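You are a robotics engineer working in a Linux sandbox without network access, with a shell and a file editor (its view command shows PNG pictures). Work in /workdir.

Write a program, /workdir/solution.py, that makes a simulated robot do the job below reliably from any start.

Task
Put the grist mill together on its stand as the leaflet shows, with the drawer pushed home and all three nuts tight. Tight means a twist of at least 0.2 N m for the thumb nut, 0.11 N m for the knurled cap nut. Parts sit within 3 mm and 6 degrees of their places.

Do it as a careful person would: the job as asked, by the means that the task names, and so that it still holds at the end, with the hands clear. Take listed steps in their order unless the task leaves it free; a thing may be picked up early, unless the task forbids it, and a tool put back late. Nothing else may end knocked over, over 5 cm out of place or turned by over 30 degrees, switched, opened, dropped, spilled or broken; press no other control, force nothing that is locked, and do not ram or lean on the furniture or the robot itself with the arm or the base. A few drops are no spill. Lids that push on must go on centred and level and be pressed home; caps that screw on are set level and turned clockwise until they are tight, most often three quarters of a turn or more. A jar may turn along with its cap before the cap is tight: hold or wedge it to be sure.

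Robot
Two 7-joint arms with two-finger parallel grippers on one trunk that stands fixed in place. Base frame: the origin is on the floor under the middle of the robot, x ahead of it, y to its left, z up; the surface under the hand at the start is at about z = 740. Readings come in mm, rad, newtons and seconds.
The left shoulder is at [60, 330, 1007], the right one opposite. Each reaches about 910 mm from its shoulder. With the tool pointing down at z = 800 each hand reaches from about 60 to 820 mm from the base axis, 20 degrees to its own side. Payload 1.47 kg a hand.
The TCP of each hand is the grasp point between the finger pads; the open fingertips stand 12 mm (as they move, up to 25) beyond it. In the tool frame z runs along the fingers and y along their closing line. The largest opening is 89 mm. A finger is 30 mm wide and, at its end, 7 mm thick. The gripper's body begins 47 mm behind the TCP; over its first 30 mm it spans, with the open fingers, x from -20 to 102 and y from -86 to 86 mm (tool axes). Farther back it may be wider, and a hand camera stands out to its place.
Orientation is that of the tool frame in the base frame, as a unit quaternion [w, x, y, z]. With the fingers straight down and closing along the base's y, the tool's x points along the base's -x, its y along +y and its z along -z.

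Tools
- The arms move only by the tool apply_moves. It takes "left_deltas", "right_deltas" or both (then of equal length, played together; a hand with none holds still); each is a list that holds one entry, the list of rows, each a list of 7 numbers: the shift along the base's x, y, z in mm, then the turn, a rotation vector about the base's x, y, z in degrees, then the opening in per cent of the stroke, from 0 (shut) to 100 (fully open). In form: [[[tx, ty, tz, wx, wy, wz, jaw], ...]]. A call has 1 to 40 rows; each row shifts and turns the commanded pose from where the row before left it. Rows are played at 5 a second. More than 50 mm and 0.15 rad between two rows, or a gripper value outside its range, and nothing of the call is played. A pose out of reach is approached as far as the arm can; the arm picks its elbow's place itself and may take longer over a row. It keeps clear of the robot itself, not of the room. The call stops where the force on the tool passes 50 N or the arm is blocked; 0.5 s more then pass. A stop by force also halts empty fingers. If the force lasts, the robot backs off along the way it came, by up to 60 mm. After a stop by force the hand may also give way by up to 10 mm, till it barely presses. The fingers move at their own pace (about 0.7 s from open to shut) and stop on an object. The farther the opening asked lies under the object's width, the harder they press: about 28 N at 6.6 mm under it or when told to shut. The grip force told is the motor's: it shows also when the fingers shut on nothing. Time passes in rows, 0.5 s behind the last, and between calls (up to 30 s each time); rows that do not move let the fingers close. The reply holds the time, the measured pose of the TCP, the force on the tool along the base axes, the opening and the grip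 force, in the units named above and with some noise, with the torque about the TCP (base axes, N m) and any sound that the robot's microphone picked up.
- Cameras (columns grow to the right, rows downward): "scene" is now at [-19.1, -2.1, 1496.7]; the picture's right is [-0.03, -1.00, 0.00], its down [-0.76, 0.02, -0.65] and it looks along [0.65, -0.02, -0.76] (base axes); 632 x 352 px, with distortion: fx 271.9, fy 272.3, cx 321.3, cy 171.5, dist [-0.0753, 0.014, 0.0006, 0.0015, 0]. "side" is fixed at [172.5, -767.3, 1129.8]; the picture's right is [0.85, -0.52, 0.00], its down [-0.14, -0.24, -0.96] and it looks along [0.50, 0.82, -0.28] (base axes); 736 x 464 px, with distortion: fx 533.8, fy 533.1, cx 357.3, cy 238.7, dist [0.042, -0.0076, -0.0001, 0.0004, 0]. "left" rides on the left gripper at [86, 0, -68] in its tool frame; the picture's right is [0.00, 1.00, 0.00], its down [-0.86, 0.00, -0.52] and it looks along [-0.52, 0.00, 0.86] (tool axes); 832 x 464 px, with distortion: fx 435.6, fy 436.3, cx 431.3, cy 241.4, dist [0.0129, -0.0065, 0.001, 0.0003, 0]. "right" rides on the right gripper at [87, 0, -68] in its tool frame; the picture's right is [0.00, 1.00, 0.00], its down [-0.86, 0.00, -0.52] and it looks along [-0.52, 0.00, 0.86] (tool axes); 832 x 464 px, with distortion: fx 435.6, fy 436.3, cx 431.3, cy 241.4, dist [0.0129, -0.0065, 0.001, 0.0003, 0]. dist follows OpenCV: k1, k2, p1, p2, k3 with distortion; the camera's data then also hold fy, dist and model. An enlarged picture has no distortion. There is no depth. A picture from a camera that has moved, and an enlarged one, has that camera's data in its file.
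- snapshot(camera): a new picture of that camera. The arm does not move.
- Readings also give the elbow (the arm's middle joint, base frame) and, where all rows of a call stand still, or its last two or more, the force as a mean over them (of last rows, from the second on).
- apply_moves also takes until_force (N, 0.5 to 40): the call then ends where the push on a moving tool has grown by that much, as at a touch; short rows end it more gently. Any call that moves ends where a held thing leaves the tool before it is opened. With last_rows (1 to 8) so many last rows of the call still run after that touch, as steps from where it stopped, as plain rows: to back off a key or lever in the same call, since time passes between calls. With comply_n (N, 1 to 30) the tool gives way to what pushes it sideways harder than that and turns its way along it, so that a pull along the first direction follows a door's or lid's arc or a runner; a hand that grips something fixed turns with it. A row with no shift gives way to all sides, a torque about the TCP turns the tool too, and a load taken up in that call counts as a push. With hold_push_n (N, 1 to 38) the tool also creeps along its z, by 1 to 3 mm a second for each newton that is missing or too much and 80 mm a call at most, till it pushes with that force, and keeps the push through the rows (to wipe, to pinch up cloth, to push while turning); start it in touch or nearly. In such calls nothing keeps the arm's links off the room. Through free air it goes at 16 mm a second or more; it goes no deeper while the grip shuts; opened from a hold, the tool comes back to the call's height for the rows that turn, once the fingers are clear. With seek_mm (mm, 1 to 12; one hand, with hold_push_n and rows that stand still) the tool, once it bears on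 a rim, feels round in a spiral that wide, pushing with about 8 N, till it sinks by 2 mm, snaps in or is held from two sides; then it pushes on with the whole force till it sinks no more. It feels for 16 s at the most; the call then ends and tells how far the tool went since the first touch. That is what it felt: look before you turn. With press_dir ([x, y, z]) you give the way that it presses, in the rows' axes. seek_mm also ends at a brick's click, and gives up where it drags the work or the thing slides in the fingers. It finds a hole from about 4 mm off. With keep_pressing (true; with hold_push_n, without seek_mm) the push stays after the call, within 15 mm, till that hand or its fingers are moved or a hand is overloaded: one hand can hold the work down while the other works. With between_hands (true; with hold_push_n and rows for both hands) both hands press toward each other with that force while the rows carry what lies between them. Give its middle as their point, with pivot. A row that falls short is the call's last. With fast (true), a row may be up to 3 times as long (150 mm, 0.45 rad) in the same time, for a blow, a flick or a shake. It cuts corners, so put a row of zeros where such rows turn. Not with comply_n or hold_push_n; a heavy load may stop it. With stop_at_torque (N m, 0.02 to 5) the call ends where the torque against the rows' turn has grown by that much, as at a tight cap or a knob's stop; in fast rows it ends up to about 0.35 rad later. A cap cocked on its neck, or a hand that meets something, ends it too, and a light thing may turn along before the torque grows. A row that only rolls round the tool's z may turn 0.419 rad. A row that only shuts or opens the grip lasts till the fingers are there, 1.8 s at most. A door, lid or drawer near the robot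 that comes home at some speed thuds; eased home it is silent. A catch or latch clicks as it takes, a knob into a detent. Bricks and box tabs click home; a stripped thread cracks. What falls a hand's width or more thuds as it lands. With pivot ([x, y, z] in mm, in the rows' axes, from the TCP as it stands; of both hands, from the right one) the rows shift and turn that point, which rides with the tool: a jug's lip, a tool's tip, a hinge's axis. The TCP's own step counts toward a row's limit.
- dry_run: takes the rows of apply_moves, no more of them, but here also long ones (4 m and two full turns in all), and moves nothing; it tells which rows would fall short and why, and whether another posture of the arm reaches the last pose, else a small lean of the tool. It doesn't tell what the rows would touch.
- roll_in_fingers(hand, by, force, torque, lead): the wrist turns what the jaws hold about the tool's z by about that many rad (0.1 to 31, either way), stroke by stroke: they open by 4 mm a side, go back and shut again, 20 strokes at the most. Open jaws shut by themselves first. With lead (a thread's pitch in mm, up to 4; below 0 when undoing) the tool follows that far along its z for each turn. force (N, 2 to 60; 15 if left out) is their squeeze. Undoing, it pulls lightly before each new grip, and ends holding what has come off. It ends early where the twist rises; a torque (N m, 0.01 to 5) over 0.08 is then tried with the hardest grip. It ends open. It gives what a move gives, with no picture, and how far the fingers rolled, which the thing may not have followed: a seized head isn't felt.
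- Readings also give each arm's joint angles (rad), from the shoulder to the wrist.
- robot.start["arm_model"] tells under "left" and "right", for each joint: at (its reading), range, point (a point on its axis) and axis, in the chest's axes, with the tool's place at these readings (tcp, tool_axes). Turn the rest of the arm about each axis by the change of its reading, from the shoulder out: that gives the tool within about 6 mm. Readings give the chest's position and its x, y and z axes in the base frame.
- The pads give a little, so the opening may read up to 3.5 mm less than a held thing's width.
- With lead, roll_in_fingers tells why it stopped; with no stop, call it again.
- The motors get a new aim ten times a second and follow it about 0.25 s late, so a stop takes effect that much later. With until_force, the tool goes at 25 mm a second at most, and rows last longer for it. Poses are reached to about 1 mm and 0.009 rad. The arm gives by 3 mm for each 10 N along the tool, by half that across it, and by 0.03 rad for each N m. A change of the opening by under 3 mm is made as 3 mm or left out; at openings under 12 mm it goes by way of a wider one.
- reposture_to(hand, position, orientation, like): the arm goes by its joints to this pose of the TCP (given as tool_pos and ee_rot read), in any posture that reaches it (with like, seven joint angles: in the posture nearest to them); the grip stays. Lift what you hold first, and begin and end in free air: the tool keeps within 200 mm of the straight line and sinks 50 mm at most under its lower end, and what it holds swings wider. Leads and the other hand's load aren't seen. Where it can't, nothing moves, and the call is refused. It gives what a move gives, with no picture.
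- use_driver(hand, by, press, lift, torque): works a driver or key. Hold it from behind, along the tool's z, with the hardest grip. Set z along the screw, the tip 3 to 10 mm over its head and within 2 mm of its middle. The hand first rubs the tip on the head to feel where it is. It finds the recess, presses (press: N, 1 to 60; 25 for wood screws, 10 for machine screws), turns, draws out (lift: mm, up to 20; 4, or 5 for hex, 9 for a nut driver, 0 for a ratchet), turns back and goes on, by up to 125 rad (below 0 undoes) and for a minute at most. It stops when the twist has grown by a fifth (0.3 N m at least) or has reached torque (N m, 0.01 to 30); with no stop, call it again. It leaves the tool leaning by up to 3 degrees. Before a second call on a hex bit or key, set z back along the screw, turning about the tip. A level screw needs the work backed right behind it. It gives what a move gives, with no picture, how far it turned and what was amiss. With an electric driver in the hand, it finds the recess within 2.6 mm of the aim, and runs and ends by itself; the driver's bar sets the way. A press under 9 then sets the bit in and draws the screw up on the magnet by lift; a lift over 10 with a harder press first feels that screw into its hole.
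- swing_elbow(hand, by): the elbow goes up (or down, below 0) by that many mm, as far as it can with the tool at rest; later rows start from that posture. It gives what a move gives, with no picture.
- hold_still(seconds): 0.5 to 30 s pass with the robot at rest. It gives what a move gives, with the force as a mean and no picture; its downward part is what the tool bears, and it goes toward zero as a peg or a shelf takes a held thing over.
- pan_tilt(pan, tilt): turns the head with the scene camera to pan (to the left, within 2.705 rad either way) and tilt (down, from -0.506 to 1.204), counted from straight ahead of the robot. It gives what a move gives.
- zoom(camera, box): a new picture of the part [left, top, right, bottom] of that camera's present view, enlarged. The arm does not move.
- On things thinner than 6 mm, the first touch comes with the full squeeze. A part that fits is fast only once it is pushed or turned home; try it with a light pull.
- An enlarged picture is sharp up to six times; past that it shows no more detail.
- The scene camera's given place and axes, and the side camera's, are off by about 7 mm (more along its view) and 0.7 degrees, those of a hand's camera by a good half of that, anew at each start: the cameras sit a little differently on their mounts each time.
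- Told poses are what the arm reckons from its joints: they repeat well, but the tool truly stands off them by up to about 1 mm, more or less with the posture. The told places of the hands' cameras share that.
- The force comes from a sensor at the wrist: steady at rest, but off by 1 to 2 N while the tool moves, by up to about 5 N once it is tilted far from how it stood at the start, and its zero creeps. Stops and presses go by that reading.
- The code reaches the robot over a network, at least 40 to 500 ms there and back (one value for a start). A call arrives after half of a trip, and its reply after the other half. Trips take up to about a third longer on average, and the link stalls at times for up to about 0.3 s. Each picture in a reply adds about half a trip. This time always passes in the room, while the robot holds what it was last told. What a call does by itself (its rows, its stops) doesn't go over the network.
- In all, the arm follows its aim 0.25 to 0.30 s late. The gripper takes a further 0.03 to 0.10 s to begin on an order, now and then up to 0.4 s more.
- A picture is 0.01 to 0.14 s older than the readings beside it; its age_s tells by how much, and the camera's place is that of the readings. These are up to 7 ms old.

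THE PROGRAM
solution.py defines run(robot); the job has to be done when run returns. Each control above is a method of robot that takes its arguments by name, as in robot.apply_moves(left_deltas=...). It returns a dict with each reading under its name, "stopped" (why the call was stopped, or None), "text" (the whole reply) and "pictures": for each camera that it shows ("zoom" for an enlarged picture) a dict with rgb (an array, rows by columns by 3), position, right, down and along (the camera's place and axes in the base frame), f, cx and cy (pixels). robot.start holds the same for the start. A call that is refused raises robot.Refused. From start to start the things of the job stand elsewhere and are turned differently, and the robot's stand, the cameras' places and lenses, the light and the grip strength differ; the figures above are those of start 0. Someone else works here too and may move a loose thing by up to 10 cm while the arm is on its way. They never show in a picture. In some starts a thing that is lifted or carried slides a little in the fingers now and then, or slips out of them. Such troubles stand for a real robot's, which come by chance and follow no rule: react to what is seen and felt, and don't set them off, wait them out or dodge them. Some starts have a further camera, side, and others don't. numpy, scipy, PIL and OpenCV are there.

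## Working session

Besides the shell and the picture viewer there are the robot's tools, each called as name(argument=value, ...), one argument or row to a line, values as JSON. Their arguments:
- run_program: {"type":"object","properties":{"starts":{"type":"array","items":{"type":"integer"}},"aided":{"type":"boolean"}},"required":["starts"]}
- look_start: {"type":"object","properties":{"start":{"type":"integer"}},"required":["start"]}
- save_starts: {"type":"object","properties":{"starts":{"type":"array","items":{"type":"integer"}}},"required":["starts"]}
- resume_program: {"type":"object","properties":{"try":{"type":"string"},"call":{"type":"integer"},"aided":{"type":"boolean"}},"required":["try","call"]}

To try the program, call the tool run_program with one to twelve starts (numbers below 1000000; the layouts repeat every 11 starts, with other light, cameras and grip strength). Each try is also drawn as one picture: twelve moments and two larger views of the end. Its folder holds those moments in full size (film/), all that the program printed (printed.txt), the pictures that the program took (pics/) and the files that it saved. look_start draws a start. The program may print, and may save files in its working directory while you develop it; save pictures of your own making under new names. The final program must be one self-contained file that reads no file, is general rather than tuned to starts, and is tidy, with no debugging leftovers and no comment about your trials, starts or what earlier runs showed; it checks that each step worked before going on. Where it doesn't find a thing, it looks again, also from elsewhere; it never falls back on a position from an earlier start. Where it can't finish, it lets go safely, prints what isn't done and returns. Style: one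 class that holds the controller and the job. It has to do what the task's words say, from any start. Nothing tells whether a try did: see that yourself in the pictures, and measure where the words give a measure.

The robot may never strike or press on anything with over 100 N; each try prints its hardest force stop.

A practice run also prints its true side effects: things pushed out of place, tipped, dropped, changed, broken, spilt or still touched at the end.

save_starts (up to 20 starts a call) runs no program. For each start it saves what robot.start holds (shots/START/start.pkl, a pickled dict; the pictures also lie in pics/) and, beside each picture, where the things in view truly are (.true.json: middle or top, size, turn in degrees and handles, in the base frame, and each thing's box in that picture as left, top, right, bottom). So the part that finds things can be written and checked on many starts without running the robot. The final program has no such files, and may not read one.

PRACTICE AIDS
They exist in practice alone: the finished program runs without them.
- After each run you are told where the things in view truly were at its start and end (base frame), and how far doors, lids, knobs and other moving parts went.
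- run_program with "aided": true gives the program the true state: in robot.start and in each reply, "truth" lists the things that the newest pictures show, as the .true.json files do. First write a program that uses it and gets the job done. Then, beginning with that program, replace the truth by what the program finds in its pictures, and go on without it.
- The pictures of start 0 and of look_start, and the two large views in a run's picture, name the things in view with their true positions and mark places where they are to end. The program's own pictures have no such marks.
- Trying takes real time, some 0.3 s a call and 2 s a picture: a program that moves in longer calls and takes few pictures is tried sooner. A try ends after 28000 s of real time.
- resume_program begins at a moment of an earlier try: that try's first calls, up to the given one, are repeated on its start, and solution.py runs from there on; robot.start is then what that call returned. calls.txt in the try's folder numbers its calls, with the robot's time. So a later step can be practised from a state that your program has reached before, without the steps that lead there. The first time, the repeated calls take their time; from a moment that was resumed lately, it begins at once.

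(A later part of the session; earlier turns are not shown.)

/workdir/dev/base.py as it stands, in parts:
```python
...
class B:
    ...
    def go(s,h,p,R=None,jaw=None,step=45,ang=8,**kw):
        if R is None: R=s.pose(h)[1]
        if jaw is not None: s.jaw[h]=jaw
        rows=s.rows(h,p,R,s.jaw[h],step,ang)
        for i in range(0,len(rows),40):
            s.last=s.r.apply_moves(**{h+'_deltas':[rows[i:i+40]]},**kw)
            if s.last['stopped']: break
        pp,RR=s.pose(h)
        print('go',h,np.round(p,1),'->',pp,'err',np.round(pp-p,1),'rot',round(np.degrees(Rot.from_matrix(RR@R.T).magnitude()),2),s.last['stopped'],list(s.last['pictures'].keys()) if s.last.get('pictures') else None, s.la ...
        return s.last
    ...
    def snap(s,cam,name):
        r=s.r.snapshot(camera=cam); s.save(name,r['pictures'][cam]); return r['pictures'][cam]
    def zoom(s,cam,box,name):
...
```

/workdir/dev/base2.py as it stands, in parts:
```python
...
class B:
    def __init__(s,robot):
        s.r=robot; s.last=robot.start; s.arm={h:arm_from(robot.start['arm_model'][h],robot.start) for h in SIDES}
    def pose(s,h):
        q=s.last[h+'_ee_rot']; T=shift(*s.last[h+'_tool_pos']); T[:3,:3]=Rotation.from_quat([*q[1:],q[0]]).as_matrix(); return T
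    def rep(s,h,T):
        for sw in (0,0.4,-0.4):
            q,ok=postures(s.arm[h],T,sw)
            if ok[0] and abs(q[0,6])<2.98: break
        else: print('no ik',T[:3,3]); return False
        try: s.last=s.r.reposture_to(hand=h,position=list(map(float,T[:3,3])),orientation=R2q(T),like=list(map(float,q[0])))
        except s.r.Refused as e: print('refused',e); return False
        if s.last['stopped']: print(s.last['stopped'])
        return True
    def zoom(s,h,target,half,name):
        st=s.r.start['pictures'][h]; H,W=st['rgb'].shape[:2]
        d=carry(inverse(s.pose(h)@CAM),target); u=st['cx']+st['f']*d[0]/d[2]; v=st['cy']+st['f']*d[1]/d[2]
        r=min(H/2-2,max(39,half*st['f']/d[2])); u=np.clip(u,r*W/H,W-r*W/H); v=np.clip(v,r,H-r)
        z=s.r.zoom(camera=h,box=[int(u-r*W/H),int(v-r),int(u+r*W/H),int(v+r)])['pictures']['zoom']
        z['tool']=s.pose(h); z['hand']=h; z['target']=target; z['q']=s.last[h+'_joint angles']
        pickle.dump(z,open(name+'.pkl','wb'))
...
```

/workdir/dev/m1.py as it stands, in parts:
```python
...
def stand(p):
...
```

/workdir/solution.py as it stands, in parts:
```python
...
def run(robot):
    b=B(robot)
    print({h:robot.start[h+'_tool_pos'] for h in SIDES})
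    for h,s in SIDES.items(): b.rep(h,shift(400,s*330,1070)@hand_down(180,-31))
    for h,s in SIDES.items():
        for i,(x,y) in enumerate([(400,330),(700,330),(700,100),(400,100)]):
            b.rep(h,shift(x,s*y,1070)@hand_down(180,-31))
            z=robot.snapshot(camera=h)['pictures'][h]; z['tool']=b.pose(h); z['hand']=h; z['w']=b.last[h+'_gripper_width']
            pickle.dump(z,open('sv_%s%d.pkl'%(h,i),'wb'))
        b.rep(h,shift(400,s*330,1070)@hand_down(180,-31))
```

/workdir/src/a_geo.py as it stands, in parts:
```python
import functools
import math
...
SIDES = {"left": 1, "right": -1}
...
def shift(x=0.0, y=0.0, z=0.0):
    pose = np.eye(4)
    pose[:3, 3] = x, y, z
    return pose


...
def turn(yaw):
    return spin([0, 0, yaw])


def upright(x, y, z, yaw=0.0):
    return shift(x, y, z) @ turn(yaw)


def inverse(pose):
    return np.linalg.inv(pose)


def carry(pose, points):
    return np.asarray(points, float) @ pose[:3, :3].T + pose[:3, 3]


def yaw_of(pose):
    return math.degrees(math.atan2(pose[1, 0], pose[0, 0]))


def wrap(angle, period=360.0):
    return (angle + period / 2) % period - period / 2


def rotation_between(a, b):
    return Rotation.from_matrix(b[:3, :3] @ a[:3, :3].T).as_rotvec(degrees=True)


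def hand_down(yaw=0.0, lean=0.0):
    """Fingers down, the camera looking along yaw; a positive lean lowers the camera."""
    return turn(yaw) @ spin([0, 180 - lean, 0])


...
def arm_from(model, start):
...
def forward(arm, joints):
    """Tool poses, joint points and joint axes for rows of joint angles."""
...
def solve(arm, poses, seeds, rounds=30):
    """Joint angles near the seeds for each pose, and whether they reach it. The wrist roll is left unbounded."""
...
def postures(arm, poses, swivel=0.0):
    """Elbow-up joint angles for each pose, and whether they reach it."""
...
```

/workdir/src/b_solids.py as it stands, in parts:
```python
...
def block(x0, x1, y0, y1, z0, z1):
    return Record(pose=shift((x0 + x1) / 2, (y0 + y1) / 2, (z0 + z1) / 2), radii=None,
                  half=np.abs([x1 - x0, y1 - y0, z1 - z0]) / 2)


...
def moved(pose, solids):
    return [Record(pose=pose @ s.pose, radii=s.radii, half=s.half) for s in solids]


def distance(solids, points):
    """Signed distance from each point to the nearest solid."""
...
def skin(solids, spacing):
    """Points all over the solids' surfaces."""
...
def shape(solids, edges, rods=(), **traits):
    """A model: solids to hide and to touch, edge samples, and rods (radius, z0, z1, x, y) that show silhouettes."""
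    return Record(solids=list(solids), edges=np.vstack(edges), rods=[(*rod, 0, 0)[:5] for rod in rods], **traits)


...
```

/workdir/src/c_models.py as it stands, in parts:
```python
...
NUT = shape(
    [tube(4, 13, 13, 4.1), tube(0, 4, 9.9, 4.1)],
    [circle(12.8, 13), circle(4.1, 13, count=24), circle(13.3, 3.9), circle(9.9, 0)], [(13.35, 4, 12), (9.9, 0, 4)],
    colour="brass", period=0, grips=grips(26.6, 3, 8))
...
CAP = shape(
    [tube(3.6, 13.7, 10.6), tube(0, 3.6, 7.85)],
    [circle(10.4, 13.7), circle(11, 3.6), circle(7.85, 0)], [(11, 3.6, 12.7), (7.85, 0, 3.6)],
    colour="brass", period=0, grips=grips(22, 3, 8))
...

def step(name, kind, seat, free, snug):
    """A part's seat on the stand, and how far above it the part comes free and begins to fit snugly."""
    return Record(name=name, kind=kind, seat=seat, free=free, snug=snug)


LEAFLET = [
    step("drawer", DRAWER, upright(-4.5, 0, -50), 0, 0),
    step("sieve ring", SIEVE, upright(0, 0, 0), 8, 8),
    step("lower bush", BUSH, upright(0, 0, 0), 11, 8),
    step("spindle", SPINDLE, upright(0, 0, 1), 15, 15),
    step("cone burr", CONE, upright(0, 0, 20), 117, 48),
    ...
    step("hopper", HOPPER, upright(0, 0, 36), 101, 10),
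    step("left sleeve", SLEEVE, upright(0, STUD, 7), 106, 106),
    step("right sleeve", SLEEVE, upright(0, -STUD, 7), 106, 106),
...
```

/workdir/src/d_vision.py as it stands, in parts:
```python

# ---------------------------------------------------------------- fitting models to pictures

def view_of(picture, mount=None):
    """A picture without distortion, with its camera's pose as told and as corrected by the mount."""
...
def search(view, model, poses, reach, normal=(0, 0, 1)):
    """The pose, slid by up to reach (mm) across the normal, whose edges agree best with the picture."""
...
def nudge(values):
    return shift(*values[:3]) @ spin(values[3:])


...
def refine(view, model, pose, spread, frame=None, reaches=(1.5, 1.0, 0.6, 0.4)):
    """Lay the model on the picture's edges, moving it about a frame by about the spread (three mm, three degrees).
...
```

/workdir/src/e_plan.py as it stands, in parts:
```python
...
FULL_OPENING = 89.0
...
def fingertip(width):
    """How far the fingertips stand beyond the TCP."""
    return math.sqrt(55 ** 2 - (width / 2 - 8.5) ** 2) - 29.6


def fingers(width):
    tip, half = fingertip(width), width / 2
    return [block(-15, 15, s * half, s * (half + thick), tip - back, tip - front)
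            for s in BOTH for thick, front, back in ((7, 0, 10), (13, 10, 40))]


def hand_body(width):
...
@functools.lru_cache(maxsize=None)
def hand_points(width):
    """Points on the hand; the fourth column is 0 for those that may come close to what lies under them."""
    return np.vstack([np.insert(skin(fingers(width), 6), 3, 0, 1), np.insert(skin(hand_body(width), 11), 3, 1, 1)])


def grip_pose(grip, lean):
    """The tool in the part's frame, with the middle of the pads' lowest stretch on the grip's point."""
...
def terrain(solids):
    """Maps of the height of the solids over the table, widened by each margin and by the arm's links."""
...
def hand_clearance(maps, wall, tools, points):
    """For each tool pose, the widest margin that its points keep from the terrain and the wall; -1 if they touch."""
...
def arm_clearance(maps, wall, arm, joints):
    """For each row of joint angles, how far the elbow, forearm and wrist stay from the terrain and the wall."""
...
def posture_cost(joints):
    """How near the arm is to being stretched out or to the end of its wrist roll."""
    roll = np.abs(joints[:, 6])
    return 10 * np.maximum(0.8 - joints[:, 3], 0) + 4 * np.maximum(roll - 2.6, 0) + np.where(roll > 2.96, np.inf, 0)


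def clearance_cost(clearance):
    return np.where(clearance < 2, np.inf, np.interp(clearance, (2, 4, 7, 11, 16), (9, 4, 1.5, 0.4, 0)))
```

```bash
cd /workdir; cat > src/g_mill.py <<'E'


# ---------------------------------------------------------------- the robot and the job

LEANS = (0, -10, 10, -20, 20, -30, 30, -37, -42, 37, -48, 43, -55)
HOVER = 60.0
ON_TABLE = np.array([3, 3, 0, 0, 0, 3.0])


class Setback(Exception):
    """A step went wrong in a way that a new look and another attempt may mend."""


class Mill:
    def __init__(self, robot):
        self.robot = robot
        self.readings = robot.start
        self.arms = {hand: arm_from(robot.start["arm_model"][hand], robot.start) for hand in SIDES}
        self.mounts = {hand: np.eye(4) for hand in SIDES}
        self.jaws = {hand: FULL_OPENING for hand in SIDES}
        self.held = {hand: None for hand in SIDES}
        self.stand = None
        self.fixtures = []
        self.loose = []
        self.fitted = {}

    # ------------------------------------------------------------ readings and motion

    def call(self, control, **arguments):
        reply = getattr(self.robot, control)(**arguments)
        if "left_tool_pos" in reply:
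            self.readings = reply
        return reply

    def tool(self, hand):
        w, x, y, z = self.readings[hand + "_ee_rot"]
        pose = shift(*self.readings[hand + "_tool_pos"])
        pose[:3, :3] = Rotation.from_quat([x, y, z, w]).as_matrix()
        return pose

    def joints(self, hand):
        return np.array(self.readings[hand + "_joint angles"], float)

    def opening(self, hand):
        return self.readings[hand + "_gripper_width"]

    def force(self, hand):
        return np.array(self.readings[hand + "_ft_force"], float)

    def play(self, hand, rows, **options):
        """Play rows of shifts and turns with the jaws as last set; returns why the call stopped, if it did."""
        jaw = 100 * self.jaws[hand] / FULL_OPENING
        rows = [[*map(float, row), jaw] for row in rows]
        return self.call("apply_moves", **{hand + "_deltas": [rows]}, **options)["stopped"]

    def move(self, hand, target, stride=20.0, **options):
        now = self.tool(hand)
        way = np.r_[target[:3, 3] - now[:3, 3], rotation_between(now, target)]
        count = min(40, math.ceil(max(np.linalg.norm(way[:3]) / stride, np.linalg.norm(way[3:]) / 7, 1)))
        return self.play(hand, [way / count] * count, **options)

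    def rise(self, hand, height, **options):
        return self.move(hand, shift(z=height) @ self.tool(hand), **options)

    def settle(self, hand, target, point):
        """Go to a pose and correct until a point, given in the tool's frame, is right over its place."""
        for _ in range(4):
            self.move(hand, target)
            error = carry(self.tool(hand), point) - carry(target, point)
            if math.hypot(*error[:2]) < 0.3 and np.linalg.norm(rotation_between(self.tool(hand), target)) < 0.4:
                return

    def set_jaws(self, hand, width):
        self.jaws[hand] = float(np.clip(width, 0, FULL_OPENING))
        self.play(hand, [np.zeros(6)])

    def wall(self):
        return self.stand[1, 3] + WALL

    def solids(self, without=None):
        things = [part for part in self.loose + list(self.fitted.values()) if part is not without]
        return (moved(self.stand, STAND.solids + FURNITURE) + self.fixtures
                + [solid for part in things for solid in moved(part.pose, part.kind.solids)])

    def route(self, hand, goal):
        """Postures by way of which the arm gets to the goal with the most room for the least travel."""
        arm, start, load = self.arms[hand], self.joints(hand), self.held[hand]
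        maps = terrain(self.solids() + [block(0, 1300, -1000, 900, TABLE, TABLE + 30)])
        points = hand_points(round(self.opening(hand)))
        if load:
            points = np.vstack([points, np.insert(skin(moved(load.in_hand, load.kind.solids), 8), 3, 1, 1)])

        def cost(a, b):
            ends = forward(arm, [a, b])[0]
            length = np.linalg.norm(ends[0, :3, 3] - ends[1, :3, 3]) + 90 * np.abs(a - b).max()
            path = np.linspace(a, b, int(length / 18) + 3)[1:-1]
            room = np.minimum(hand_clearance(maps, self.wall(), forward(arm, path)[0], points),
                              arm_clearance(maps, self.wall(), arm, path))
            return 100 + length + np.interp(room, (-1, *MARGINS), (1e5, 1e4, 900, 400, 150, 50, 10, 0)).sum()

        def lifted(joints):
            tool = forward(arm, joints)[0][0]
            inward = (arm.points[0] - tool[:3, 3]) * [1, 1, 0]
            poses = np.array([shift(*(share * inward)) @ shift(z=up) @ tool for share, up in (
                (0, 50), (0, 120), (0, 200), (0.15, 40), (0.15, 150), (0.3, 240))])
            found, reached = solve(arm, poses, [joints] * len(poses))
            return list(found[reached & (np.abs(found[:, 6]) < 3)])

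        direct = cost(start, goal)
        if direct < 1000:
            return [goal]
        firsts = [(0, [])] + [(cost(start, via), [via]) for via in lifted(start)]
        lasts = [(0, [])] + [(cost(via, goal), [via]) for via in lifted(goal)]
        total, vias = min(((a + b + cost((first or [start])[0], (last or [goal])[0]), first + last)
                           for a, first in firsts for b, last in lasts), key=lambda way: way[0])
        if total > 3e4:
            raise Setback("there is no clear way for the arm")
        return vias + [goal]

    def reposture(self, hand, joints, splits=2):
        tool = forward(self.arms[hand], joints)[0][0]
        x, y, z, w = Rotation.from_matrix(tool[:3, :3]).as_quat().tolist()
        try:
            stopped = self.call("reposture_to", hand=hand, position=tool[:3, 3].tolist(), orientation=[w, x, y, z],
                                like=joints.tolist())["stopped"]
        except self.robot.Refused as refusal:
            if not splits:
                raise Setback(f"the arm can't go there ({refusal})")
            self.reposture(hand, (self.joints(hand) + joints) / 2, splits - 1)
            return self.reposture(hand, joints, splits - 1)
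        if stopped:
            raise Setback(stopped)

    def travel(self, hand, goal):
        for joints in self.route(hand, goal):
            self.reposture(hand, joints)

    def park(self, hand):
        rest = postures(self.arms[hand], shift(400, SIDES[hand] * 330, 1090) @ hand_down(180, -20))[0][0]
        if np.abs(self.joints(hand) - rest).max() > 0.3:
            self.travel(hand, rest)

    def take_turn(self, hand):
        """Send the other arm out of the way."""
        self.park("left" if hand == "right" else "right")

    # ------------------------------------------------------------ planning

    def best_stance(self, hand, maps, tools, points, lift):
        """Of some tool poses, the one with the most room and the easiest reach from a posture that far above it."""
        arm, best = self.arms[hand], Record(cost=np.inf)
        costs = clearance_cost(hand_clearance(maps, self.wall(), tools, points))
        free = np.flatnonzero(np.isfinite(costs))
        for swivel in (0, 0.5, -0.5, 1.0, -1.0) if len(free) else ():
            if best.cost <= costs.min() + abs(swivel):
                break
            high, reached = postures(arm, shift(z=lift) @ tools[free], swivel)
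            low, also = solve(arm, tools[free], high, 12)
            room = np.minimum(*(arm_clearance(maps, self.wall(), arm, joints) for joints in (high, low)))
            total = (costs[free] + np.maximum(posture_cost(high), posture_cost(low)) + abs(swivel)
                     + clearance_cost((room - 8) / 2) + np.where(reached & also, 0, np.inf))
            k = total.argmin()
            if total[k] < best.cost:
                best = Record(cost=total[k], index=free[k], joints=high[k])
        return best

    def plan(self, part, goal, lift, leans=LEANS, hands=SIDES):
        """The best hand and grip to carry a part to a goal, which it enters from that far above; None if none does."""
        maps, kind, best = terrain(self.solids(part)), part.kind, None
        turns = np.array([turn(angle) for angle in range(0, 360, kind.period or 15)])
        for lean, grip in itertools.product(leans, kind.grips):
            base = abs(lean) / 12 + (lean > 0)
            if best and base > best.cost:
                continue
            pose, width = grip_pose(grip, lean), min(FULL_OPENING, round(grip.width + 14))
            if distance(kind.solids, carry(pose, hand_points(width)[:, :3])).min() < 0.3:
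                continue
            points = np.vstack([hand_points(width), hand_points(round(grip.width))])
            for hand in hands:
                pick = self.best_stance(hand, maps, part.pose @ turns @ pose, points, HOVER)
                if not np.isfinite(pick.cost):
                    continue
                put = self.best_stance(hand, maps, goal @ turns @ pose, points, lift)
                cost = base + pick.cost + put.cost
                if cost < (best.cost if best else np.inf):
                    best = Record(cost=cost, hand=hand, part=part, grip=grip, pose=pose, width=width, lean=lean,
                                  pick=pick.joints, turn=turns[pick.index], put=put.joints, goal=goal @ turns[put.index])
        return best

    # ------------------------------------------------------------ looking

    def look(self, hand, point=None, radius=None):
        """A picture from a hand's camera, enlarged round a point if one is given."""
        if point is None:
            picture = self.call("snapshot", camera=hand)["pictures"][hand]
        else:
            lens = self.robot.start["pictures"][hand]
            size = np.array(lens["rgb"].shape[1::-1])
            x, y, z = carry(inverse(self.tool(hand) @ CAMERA_IN_TOOL @ self.mounts[hand]), point)
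            half = size / size[1] * np.clip(lens["f"] * radius / z, size[1] / 12, size[1] / 2 - 1)
            middle = np.clip([lens["cx"] + lens["f"] * x / z, lens["cy"] + lens["f"] * y / z], half, size - half)
            box = np.r_[middle - half, middle + half].astype(int).tolist()
            picture = self.call("zoom", camera=hand, box=box)["pictures"]["zoom"]
        view = view_of(picture, self.mounts[hand])
        gap = self.opening(hand)
        view.screens = moved(self.tool(hand), [block(-16, 16, s * (gap / 2 - 0.5), s * (gap / 2 + 14), -50,
                                                     fingertip(gap) + 1) for s in BOTH])
        return view
E
cat > dev/wrap.py <<'E'


import pickle, time, os
np.set_printoptions(precision=2, suppress=True, linewidth=200)


class Dev(Mill):
    n = 0
    verbose = True

    def call(self, control, **a):
        try:
            r = Mill.call(self, control, **a)
        except self.robot.Refused as e:
            print('REFUSED', control, e); raise
        self.n += 1
        h = a.get('hand') or a.get('camera') or ('left' if 'left_deltas' in a else 'right')
        if control in ('snapshot', 'zoom'):
            self.last_picture = list(r['pictures'].values())[0]
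            if 'truth' in r: self.truth = r['truth']
            print('#%d %s %s' % (self.n, control, h))
        elif self.verbose:
            rows = a.get(h + '_deltas', [[]])[0]
            opts = {k: v for k, v in a.items() if 'deltas' not in k and k not in ('hand', 'position', 'orientation', 'like')}
            print('#%d t%.0f %s %s%s %s -> %s w%.1f F%s M%s el%s j7 %.2f %s' % (self.n, r['time_s'], control[:5], h[0], np.sum(rows, 0)[:6].round(1) if rows else '', opts or '', r[h + '_tool_pos'], r[h + '_gripper_width'], r[h + '_ft_force'], r[h + '_moment'], np.round(r[h + '_elbow'][1]), r[h + '_joint angles'][6], r['stopped'] or ''))
            extra = [l for l in r['text'].split('\n') if not l.startswith(('left_', 'right_', 'time_s', 'chest', 'head', 'stopped')) and l.strip()]
            if extra: print('     TEXT', extra)
        return r

    def keep(self, name, hand, **more):
        pickle.dump(dict(self.last_picture, hand=hand, tool=self.tool(hand), w=self.opening(hand), mount=self.mounts[hand], stand=self.stand, **more), open('%03d_%s.pkl' % (self.n, name.replace(' ', '_')), 'wb'))
E
cat > dev/exp1.py <<'E'


KNOWN = [(DRAWER,569.2,255.5,0,-69.7),(SIEVE,719.8,437.9,0,0),(BUSH,494.7,-315.7,0,0),(BUSH,771.5,-145.5,0,0),(SPINDLE,732.3,-344.8,8,5.7),(CONE,554.2,-318.6,0,-1.6),(WORM,482.1,-73.5,0,37.8),
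 (HOUSING,681.5,131.1,0,6.2),(RING,455.5,190.3,0,7.6),(HOPPER,693.1,265,0,0),(SLEEVE,726.2,-285.1,8,0),(SLEEVE,721,-235.4,8,0),(BAR,671.2,-300.7,16,-84.3),(NUT,538.2,-87.3,0,0),(NUT,879.5,-283.5,0,0),(CRANK,462.3,48.4,0,78.8),(CAP,493.7,-225.5,0,0)]

def setup(m):
    m.stand = upright(628.75,-29.4,797.8)
    m.mounts = {'left': nudge([-0.29,-1.26,8.89,0.12,0.19,0.25]), 'right': nudge([-0.35,2.23,-3.46,-0.15,-0.15,-0.14])}
    m.loose = [Record(kind=k, pose=upright(x,y,TABLE+z,a)) for k,x,y,z,a in KNOWN]
    m.fixtures = moved(upright(671.4,-300.6,TABLE,-84.3), RACK)
E
cat > dev/build.sh <<'E'
#!/bin/bash
cd /workdir; cat src/[a-g]_*.py "$@" > ${OUT:-solution.py}
E
chmod +x dev/build.sh; sed -i 's/^import functools$/import functools\nimport itertools/' src/a_geo.py
cat > /tmp/t.py <<'E'
import glob
for f in sorted(glob.glob('/workdir/src/[a-g]_*.py'))+['/workdir/dev/wrap.py','/workdir/dev/exp1.py']: exec(compile(open(f).read(),f,'exec'))
m=Mill(Record(start=pickle.load(open('shots/0/start.pkl','rb')))); setup(m)
for st in LEAFLET:
    for part in [p for p in m.loose if p.kind is st.kind]:
        t=time.time(); goal=m.stand@st.seat
        g=goal@shift(-42) if st.kind is DRAWER else shift(z=16)@goal if st.kind is SLEEVE else goal
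        p=m.plan(part,g,st.free+15 if st.free else 60)
        print(st.name,'%.1fs'%(time.time()-t), p and (p.hand,p.lean,p.grip.yaw,round(p.cost,1),round(yaw_of(part.pose@p.turn@turn(p.grip.yaw))),round(yaw_of(p.goal@turn(p.grip.yaw))),p.pick,p.put))
    m.loose.remove(part); part.pose=goal; m.fitted[st.name]=part
E
python3 /tmp/t.py
```

```text
drawer 3.0s ('left', 0, 0, np.float64(9.0), -70, 0, array([0.14, 0.16, 0.  , 2.22, 0.  , 0.76, 2.07]), array([ 0.68,  0.68, -0.  ,  1.4 ,  0.  ,  1.06, -2.46]))
sieve ring 1.6s ('left', 0, 0, np.float64(5.7), -30, 60, array([ 0.26,  0.97, -0.71,  1.19,  0.62,  1.19,  2.16]), array([ 0.56,  0.84, -0.  ,  1.16,  0.  ,  1.14, -1.53]))
lower bush 0.9s None
lower bush 2.3s NoneTraceback (most recent call last):
  File "/tmp/t.py", line 10, in <module>
    m.loose.remove(part); part.pose=goal; m.fitted[st.name]=part
    ~~~~~~~~~~~~~~^^^^^^
ValueError: The truth value of an array with more than one element is ambiguous. Use a.any() or a.all()
```

```bash
cd /workdir; python3 - <<'E'
import re
p='src/c_models.py'; s=open(p).read()
s=s.replace('''def step(name, kind, seat, free, snug):
    """A part's seat on the stand, and how far above it the part comes free and begins to fit snugly."""
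    return Record(name=name, kind=kind, seat=seat, free=free, snug=snug)''','''def step(name, kind, seat, free, snug, short=(0, 0, 0)):
    """A part's seat on the stand, how far above it the part comes free and begins to fit snugly,
    and how far short of it the hand lets go."""
    return Record(name=name, kind=kind, seat=seat, free=free, snug=snug, short=shift(*short))''')
s=s.replace('upright(-4.5, 0, -50), 0, 0)','upright(-4.5, 0, -50), 0, 0, (-48, 0, 0))').replace('BUSH, upright(0, 0, 0), 11, 8)','BUSH, upright(0, 0, 0), 11, 8, (0, 0, 2.5))').replace('7), 106, 106)','7), 106, 106, (0, 0, 16))')
open(p,'w').write(s)
p='src/g_mill.py'; s=open(p).read()
s=s.replace('''class Setback(Exception):
    """A step went wrong in a way that a new look and another attempt may mend."""


''','').replace('Setback','RuntimeError')
open(p,'w').write(s)
E
cat > /tmp/t.py <<'E'
import glob
for f in sorted(glob.glob('/workdir/src/[a-g]_*.py'))+['/workdir/dev/wrap.py','/workdir/dev/exp1.py']: exec(compile(open(f).read(),f,'exec'))
m=Mill(Record(start=pickle.load(open('shots/0/start.pkl','rb')))); setup(m)
for st in LEAFLET:
    for part in [p for p in m.loose if p.kind is st.kind][::-1]:
        t=time.time(); goal=m.stand@st.seat
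        p=m.plan(part,goal@st.short,st.free+15-st.short[2,3] if st.free else 60,leans=(0,) if st.kind in(NUT,CAP) else LEANS)
        print(st.name,'%.1fs'%(time.time()-t), p and (p.hand,p.lean,p.grip.yaw,round(p.cost,1),round(yaw_of(part.pose@p.turn@turn(p.grip.yaw))),round(yaw_of(p.goal@turn(p.grip.yaw))),p.pick,p.put))
    m.loose=[p for p in m.loose if p is not part]; part.pose=goal; m.fitted[st.name]=part
E
python3 /tmp/t.py | sed 's/np.float64//; s/array//g'
```

```text
drawer 0.8s ('left', 0, 0, (1.5), -70, 0, ([0.14, 0.16, 0.  , 2.22, 0.  , 0.76, 2.07]), ([ 0.68,  0.67, -0.  ,  1.43,  0.  ,  1.04, -2.46]))Traceback (most recent call last):
  File "/tmp/t.py", line 7, in <module>
    p=m.plan(part,goal@st.short,st.free+15-st.short[2,3] if st.free else 60,leans=(0,) if st.kind in(NUT,CAP) else LEANS)
                                                                                          ^^^^^^^^^^^^^^^^^^^
ValueError: The truth value of an array with more than one element is ambiguous. Use a.any() or a.all()
```

```bash
cd /workdir; sed -i 's/st.kind in(NUT,CAP)/"nut" in st.name/' /tmp/t.py; python3 /tmp/t.py | sed 's/np.float64//; s/array//g'
```

```text
drawer 0.8s ('left', 0, 0, (1.5), -70, 0, ([0.14, 0.16, 0.  , 2.22, 0.  , 0.76, 2.07]), ([ 0.68,  0.67, -0.  ,  1.43,  0.  ,  1.04, -2.46]))
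sieve ring 1.6s ('left', 0, 0, (5.7), -30, 60, ([ 0.26,  0.97, -0.71,  1.19,  0.62,  1.19,  2.16]), ([ 0.56,  0.84, -0.  ,  1.16,  0.  ,  1.14, -1.53]))
lower bush 1.2s ('right', 10, 0, (3.3), -30, 75, ([ 0.3 ,  1.06, -0.03,  0.83, -0.11,  1.14, -2.29]), ([0.43, 0.61, 0.03, 1.53, 0.15, 0.89, 2.2 ]))
lower bush 0.2s ('right', 0, 0, (0.4), 150, 60, ([ 0.03,  0.09, -0.  ,  2.35, -0.  ,  0.7 ,  0.56]), ([ 0.49,  0.7 ,  0.  ,  1.36, -0.  ,  1.08,  2.58]))
spindle 0.5s ('right', 0, 0, (0.0), 66, 60, ([-0.02,  0.8 ,  0.  ,  1.07, -0.  ,  1.28,  1.97]), ([ 0.49,  0.64,  0.  ,  1.26, -0.  ,  1.24,  2.58]))
cone burr 3.1s ('left', -48, 0, (4.4), 118, 180, ([ 0.77,  1.01,  0.24,  1.33,  0.21, -0.01, -0.48]), ([ 0.84,  0.33, -0.22,  1.85, -1.03,  0.47,  1.48]))
feed worm 1.5s ('left', -37, 0, (7.1), 158, 180, ([ 1.28,  0.42, -0.61,  2.18, -1.12,  0.01,  1.52]), ([ 0.75,  0.35, -0.12,  1.75, -0.62,  0.59,  1.09]))
burr housing 9.2s ('left', -42, 90, (14.0), 96, 180, ([-0.04,  0.7 ,  0.21,  1.59,  0.81,  0.86, -1.9 ]), ([ 0.78,  0.34, -0.16,  1.79, -0.78,  0.53,  1.23]))
ring burr 5.1s ('left', -48, 90, (5.5), 98, 180, ([-0.04,  0.08,  0.03,  2.5 ,  1.21,  0.91, -2.41]), ([ 0.83,  0.32, -0.2 ,  1.84, -1.  ,  0.49,  1.44]))
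hopper 3.4s ('left', -37, 0, (4.6), 90, 60, ([-0.2 ,  0.56,  0.11,  1.65,  0.66,  1.11, -2.03]), ([ 0.29,  0.61,  0.06,  1.15,  0.6 ,  1.52, -1.83]))
left sleeve 2.4s ('left', -48, 0, (8.8), 150, 90, ([ 0.79,  1.13, -0.14,  0.87, -0.2 ,  0.33,  0.42]), ([ 0.13,  0.4 ,  0.11,  1.59,  0.88,  1.11, -1.73]))
left sleeve 2.4s ('right', -10, 0, (9.8), 75, 150, ([ 0.14,  0.86, -0.03,  0.96, -0.14,  1.38,  1.99]), ([ 0.64,  0.74, -0.02,  0.87, -0.14,  1.46,  1.16]))
right sleeve 1.6s ('right', 0, 0, (4.0), 45, 90, ([ 0.14,  0.77,  0.  ,  1.13, -0.  ,  1.24,  2.5 ]), ([0.39, 0.51, 0.  , 1.22, 0.  , 1.41, 1.96]))
bridge bar 0.2s ('right', 0, 0, (1.5), -84, 90, ([ 0.05,  0.6 , -0.  ,  1.57,  0.  ,  0.97, -1.62]), ([ 0.49,  0.63,  0.  ,  1.13, -0.  ,  1.38,  2.06]))
left thumb nut 0.3s None
left thumb nut 0.1s ('left', 0, 0, (10.5), 0, 15, ([ 0.72,  0.7 , -0.  ,  1.45,  0.  ,  0.99, -2.42]), ([ 0.48,  0.62, -0.  ,  1.22,  0.  ,  1.31, -2.4 ]))
right thumb nut 0.2s None
upper bush 2.3s ('right', -10, 0, (4.8), 150, 90, ([ 0.3 ,  1.06, -0.03,  0.83, -0.11,  1.14,  0.85]), ([ 0.55,  0.76, -0.02,  0.88, -0.14,  1.59,  2.11]))
crank 0.2s ('right', 0, 0, (0.4), 79, -30, ([ 0.79,  0.52,  0.  ,  1.76, -0.  ,  0.87,  2.55]), ([ 0.45,  0.73, -0.  ,  0.97,  0.  ,  1.44, -2.17]))
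cap nut 0.1s ('left', 0, 0, (1.5), 0, 0, ([ 0.91,  1.04, -0.  ,  0.85,  0.  ,  1.25, -2.23]), ([ 0.56,  0.82, -0.  ,  0.81,  0.  ,  1.51, -2.58]))
```

```bash
cd /workdir; python3 - <<'E'
p='src/e_plan.py'; s=open(p).read()
s=s.replace('''def fingers(width):
    tip, half = fingertip(width), width / 2
    return [block(-15, 15, s * half, s * (half + thick), tip - back, tip - front)''','''def fingers(width, tip):
    half = width / 2
    return [block(-15, 15, s * half, s * (half + thick), tip - back, tip - front)''')
s=s.replace('''def hand_points(width):
    """Points on the hand; the fourth column is 0 for those that may come close to what lies under them."""
    return np.vstack([np.insert(skin(fingers(width), 6), 3, 0, 1), np.insert(skin(hand_body(width), 11), 3, 1, 1)])''','''def hand_points(width, shut_to):
    """Points on the hand; the fourth column is 0 for those that may come close to what lies under them."""
    return np.vstack([np.insert(skin(fingers(width, fingertip(shut_to)), 6), 3, 0, 1),
                      np.insert(skin(hand_body(width), 11), 3, 1, 1)])''')
open(p,'w').write(s)
p='src/g_mill.py'; s=open(p).read()
s=s.replace('''            if distance(kind.solids, carry(pose, hand_points(width)[:, :3])).min() < 0.3:
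                continue
            points = np.vstack([hand_points(width), hand_points(round(grip.width))])
''','''            points = hand_points(width, grip.width)
            if distance(kind.solids, carry(pose, points[:, :3])).min() < 0.3:
                continue
''').replace("points = hand_points(round(self.opening(hand)))","points = hand_points(*[min(FULL_OPENING, round(self.opening(hand)))] * 2)")
open(p,'w').write(s)
E
cat > dev/exp2.py <<'E'


def fmt(T): return '%s rot%s' % (T[:3, 3].round(2), rotation_between(np.eye(4), T).round(2))

class X(Dev):
    def measure(m, hand, part, name):
        pts = skin(moved(part.pose, part.kind.solids), 10); mid = (pts.max(0) + pts.min(0)) / 2
        view = m.look(hand, mid, np.linalg.norm(pts - mid, axis=1).max() + 8)
        pose = search(view, part.kind, [part.pose], 5)
        fit = refine(view, part.kind, pose, ON_TABLE * [1, 1, 1, 1, 1, part.kind.period > 0])
        print('  measure', name, fmt(inverse(part.pose) @ fit.pose), 'score %.2f' % fit.score)
        m.keep(name, hand, pose=fit.pose)
        return fit

    def in_hand_fit(m, hand, name):
        load = m.held[hand]; tool = m.tool(hand); pose = tool @ load.in_hand
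        pts = skin(moved(pose, load.kind.solids), 10); mid = (pts.max(0) + pts.min(0)) / 2
        view = m.look(hand, mid, np.linalg.norm(pts - mid, axis=1).max() + 8)
        frame = tool.copy(); frame[:3, 3] = carry(pose, load.grip.point)
        fit = refine(view, load.kind, pose, np.array([1.5, .5, 1.5, .5, 2, .5]), frame)
        print('  in hand', name, getattr(fit, 'values', None), 'score %.2f' % fit.score)
        m.keep(name, hand, pose=pose, frame=frame)
        return fit

    def pick(m, plan, name):
        hand, part = plan.hand, plan.part
        print('PLAN', name, hand, 'lean', plan.lean, 'cost %.1f' % plan.cost)
        m.take_turn(hand); m.set_jaws(hand, plan.width); m.travel(hand, plan.pick)
        part.pose = part.pose @ plan.turn
        part.pose = m.measure(hand, part, name + '_pre').pose
        target = part.pose @ plan.pose; point = carry(inverse(plan.pose), plan.grip.point)
        m.settle(hand, shift(z=40) @ target, point)
        m.move(hand, target, 10, until_force=6)
        m.settle(hand, target, point)
        m.set_jaws(hand, 0)
        in_hand = inverse(m.tool(hand)) @ part.pose
        print('  off centre', carry(in_hand, plan.grip.point) - point)
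        in_hand[1, 3] -= carry(in_hand, plan.grip.point)[1]
        m.loose = [p for p in m.loose if p is not part]
        m.held[hand] = Record(kind=part.kind, in_hand=in_hand, grip=plan.grip)
        m.in_hand_fit(hand, name + '_shut')
        m.rise(hand, HOVER)

    def stand_fit(m, hand, name):
        view = m.look(hand); load = m.held[hand]
        view.screens += moved(m.tool(hand) @ load.in_hand, load.kind.solids) + [s for p in m.fitted.values() for s in moved(p.pose, p.kind.solids)]
        fit = refine(view, STAND, m.stand, np.array([1, 1, .5, .1, .1, .1]))
        print('  stand', getattr(fit, 'values', None), 'score %.2f' % fit.score, len(fit.points))
        m.keep(name + '_stand', hand, pose=m.tool(hand) @ load.in_hand)

    def above(m, plan, st):
        hand = plan.hand; load = m.held[hand]
        m.travel(hand, plan.put)
        seat = plan.goal @ inverse(st.short); point = load.in_hand[:3, 3]
        at = lambda h: shift(z=h) @ seat @ inverse(load.in_hand)
        m.in_hand_fit(hand, st.name + '_held'); m.stand_fit(hand, st.name)
        if st.free > st.snug + 5:
            m.settle(hand, at(st.free + 4), point); m.move(hand, at(st.snug + 4), 10, until_force=6)
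        m.settle(hand, at(st.snug + 3), point)
        return seat, at

    def height(m, hand, seat):
        d = inverse(seat) @ m.tool(hand) @ m.held[hand].in_hand; print('  HEIGHT', fmt(d)); return d[2, 3]

    def let_go(m, hand, st, seat, up):
        load = m.held[hand]
        m.set_jaws(hand, load.grip.width + 5); m.held[hand] = None
        m.fitted[st.name] = Record(kind=st.kind, pose=seat)
        m.rise(hand, 12); m.set_jaws(hand, load.grip.width + 14); m.rise(hand, up)
        m.measure(hand, m.fitted[st.name], st.name + '_after')
        print('  TRUTH', [(t['name'], t['centre'], t['yaw'], t['tilt'], t['foot_top_z']) for t in m.truth if abs(t['centre'][0] - 629) < 30 and abs(t['centre'][1] + 29) < 80][-20:])

    def best(m, st, **k):
        goal = m.stand @ st.seat @ st.short
        plans = [m.plan(p, goal, st.free + 15 - st.short[2, 3] if st.free else 60, **k) for p in m.loose if p.kind is st.kind]
        return min([p for p in plans if p], key=lambda p: p.cost)

    def drawer(m):
        st = LEAFLET[0]; plan = m.best(st); hand = plan.hand; m.pick(plan, 'drawer'); load = m.held[hand]
        seat = m.stand @ st.seat; at = lambda x, z: seat @ shift(x, 0, z) @ inverse(load.in_hand)
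        m.travel(hand, solve(m.arms[hand], at(-108, 50)[None], [plan.put])[0][0])
        m.settle(hand, at(-103, 1.2), carry(load.in_hand, [47, 0, 0]))
        m.in_hand_fit(hand, 'drawer_held'); m.stand_fit(hand, 'drawer')
        m.move(hand, at(-48, 1.2), 8, until_force=8); m.height(hand, seat)
        m.set_jaws(hand, 15); m.held[hand] = None; m.rise(hand, 50)
        m.set_jaws(hand, 0)
        push = lambda x, z: seat @ shift(-67 - 15 + x, 0, 14 + 25 + z) @ hand_down(0)
        m.move(hand, push(-60, 50)); m.move(hand, push(-60, 0))
        m.move(hand, push(10, 0), 5, until_force=12); print('  pushed to', fmt(inverse(push(0, 0)) @ m.tool(hand)))
        m.move(hand, push(15, 0), 2, until_force=15); print('  pushed to', fmt(inverse(push(0, 0)) @ m.tool(hand)))
        m.move(hand, push(-15, 0)); m.rise(hand, 70)
        m.fitted['drawer'] = Record(kind=DRAWER, pose=seat); m.look(hand); m.keep('drawer_after', hand)
        print('  TRUTH', [t for t in m.truth if 'drawer' in t['name']])

    def drop_in(m, st):
        plan = m.best(st); hand = plan.hand; m.pick(plan, st.name)
        seat, at = m.above(plan, st); end = st.short[2, 3] if st.short[2, 3] > 5 else -4
        m.move(hand, at(end), 5, until_force=7); h = m.height(hand, seat)
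        if h > max(end, 0) + 1.5:
            m.look(hand); m.keep(st.name + '_stuck', hand)
            m.play(hand, [np.zeros(6)] * 3, hold_push_n=10, seek_mm=3, press_dir=[0, 0, -1]); h = m.height(hand, seat)
            if h > max(end, 0) + 1.5:
                m.rise(hand, end - h, stride=5, until_force=7); h = m.height(hand, seat)
        m.call('hold_still', seconds=0.5)
        m.let_go(hand, st, seat, st.free + 5)

def run(robot):
    m = X(robot); setup(m)
    m.drawer()
    for st in LEAFLET[1:6]: m.drop_in(st)
E
dev/build.sh dev/wrap.py dev/exp1.py dev/exp2.py; python3 -c "import ast;ast.parse(open('solution.py').read())"
```

```text
(no output)
```

run_program(
  starts=[0],
  aided=true,
)

```text
start 0: the program crashed; ended at 313 s after 175 calls; force stops 3, the hardest at 68 N; side effects: none; picture: runs/009_start0/film.png
truly, at the start (base frame, mm): grits drawer middle [565.0, 263.0, 760.0], turned -160.0 degrees; sieve ring middle [719.0, 437.0, 745.0], turned 85.0 degrees; brass bush middle [494.0, -316.0, 748.0], turned -40.0 degrees; brass bush middle [771.0, -146.0, 748.0], turned 152.0 degrees; mill spindle middle [731.0, -345.0, 816.0], turned -84.0 degrees; cone burr middle [553.0, -319.0, 751.0], turned 148.0 degrees; feed worm middle [481.0, -74.0, 752.0], turned 128.0 degrees; burr housing middle [681.0, 130.0, 758.0], turned 6.0 degrees; ring burr middle [455.0, 190.0, 751.0], turned 8.0 degrees; enamel hopper middle [693.0, 264.0, 763.0], turned 86.0 degrees; spacer sleeve middle [720.0, -236.0, 790.0], turned -84.0 degrees; spacer sleeve middle [725.0, -286.0, 790.0], turned -84.0 degrees; bridge bar middle [671.0, -301.0, 760.0], turned -84.0 degrees; mill crank middle [469.0, 83.0, 759.0], turned 79.0 degrees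; thumb nut middle [537.0, -88.0, 746.0], turned -12.0 degrees; thumb nut middle [879.0, -284.0, 746.0], turned 175.0 degrees
truly, at the end (base frame, mm): grits drawer middle [468.0, -36.0, 778.0], turned -110.0 degrees; sieve ring middle [628.0, -30.0, 803.0], turned 174.0 degrees; brass bush middle [628.0, -30.0, 806.0], turned -130.0 degrees; brass bush middle [771.0, -146.0, 748.0], turned 152.0 degrees; mill spindle middle [628.0, -30.0, 867.0], turned -90.0 degrees; cone burr middle [629.0, -29.0, 829.0], turned -149.0 degrees; feed worm middle [455.0, -74.0, 752.0], turned 65.0 degrees; burr housing middle [681.0, 130.0, 758.0], turned 6.0 degrees; ring burr middle [455.0, 190.0, 751.0], turned 8.0 degrees; enamel hopper middle [693.0, 264.0, 763.0], turned 86.0 degrees; spacer sleeve middle [720.0, -236.0, 790.0], turned -84.0 degrees; spacer sleeve middle [725.0, -286.0, 790.0], turned -84.0 degrees; bridge bar middle [670.0, -301.0, 760.0], turned -84.0 degrees; mill crank middle [469.0, 83.0, 759.0], turned 79.0 degrees; thumb nut middle [537.0, -88.0, 746.0], turned -12.0 degrees; thumb nut middle [879.0, -284.0, 746.0], turned 175.0 degrees
w46.4 F[-32.7, -2.5, 4.5] M[0.13, 0.12, 1.27] el108.0 j7 2.27 
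     TEXT ["left joints allow a turn about the tool's z of: [5.411, -1.745]", 'stops so far: 1, the hardest at 58 N']
#171 t303 apply l[ 6.9  3.   0.7 -0.1 -0.4 -0.2]  -> [474.0, -81.1, 769.1] w47.4 F[-40.7, -3.2, 5.0] M[0.09, 0.16, 1.52] el108.0 j7 2.27 
     TEXT ["left joints allow a turn about the tool's z of: [5.411, -1.745]", 'stops so far: 1, the hardest at 58 N']
#172 t309 apply l[0. 0. 0. 0. 0. 0.]  -> [472.9, -79.9, 769.6] w44.5 F[-45.6, 0.6, 9.0] M[0.14, 0.09, 1.74] el109.0 j7 2.27 
     TEXT ["left joints allow a turn about the tool's z of: [5.411, -1.745]", 'stops so far: 1, the hardest at 58 N']
  off centre [5.46 3.29 5.36]
#173 zoom left
  in hand feed worm_shut [ 0.45 -0.29 -0.24 -0.03  0.61 -0.02] score 0.15
#174 t311 apply l[ 0.  0. 60.  0.  0.  0.]  -> [461.5, -85.5, 795.1] w25.3 F[-13.7, -2.0, 5.6] M[-0.06, 0.01, 0.26] el116.0 j7 2.23 stopped in row 3 (left hand): the force on the tool passed its limit at 55 N (the readings are from after the stop); the commanded pose is now the measured one
     TEXT ["left joints allow a turn about the tool's z of: [5.411, -0.873]", 'stops so far: 2, the hardest at 58 N']
#175 t313 repos l  -> [500.6, -61.0, 860.1] w0.0 F[6.0, 6.9, 5.0] M[-0.67, 0.68, -0.06] el162.0 j7 2.07 stopped (left hand): the force on the tool passed its limit at 68 N (the readings are from after the stop); the commanded pose is now the measured one
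     TEXT ['stops so far: 3, the hardest at 68 N']
Traceback (most recent call last):
  File "solution.py", line 969, in run
    for st in LEAFLET[1:6]: m.drop_in(st)
                            ~~~~~~~~~^^^^
  File "solution.py", line 956, in drop_in
    seat, at = m.above(plan, st); end = st.short[2, 3] if st.short[2, 3] > 5 else -4
               ~~~~~~~^^^^^^^^^^
  File "solution.py", line 912, in above
    m.travel(hand, plan.put)
    ~~~~~~~~^^^^^^^^^^^^^^^^
  File "solution.py", line 746, in travel
    self.reposture(hand, joints)
    ~~~~~~~~~~~~~~^^^^^^^^^^^^^^
  File "solution.py", line 742, in reposture
    raise RuntimeError(stopped)
RuntimeError: stopped (left hand): the force on the tool passed its limit at 68 N (the readings are from after the stop); the commanded pose is now the measured one
```

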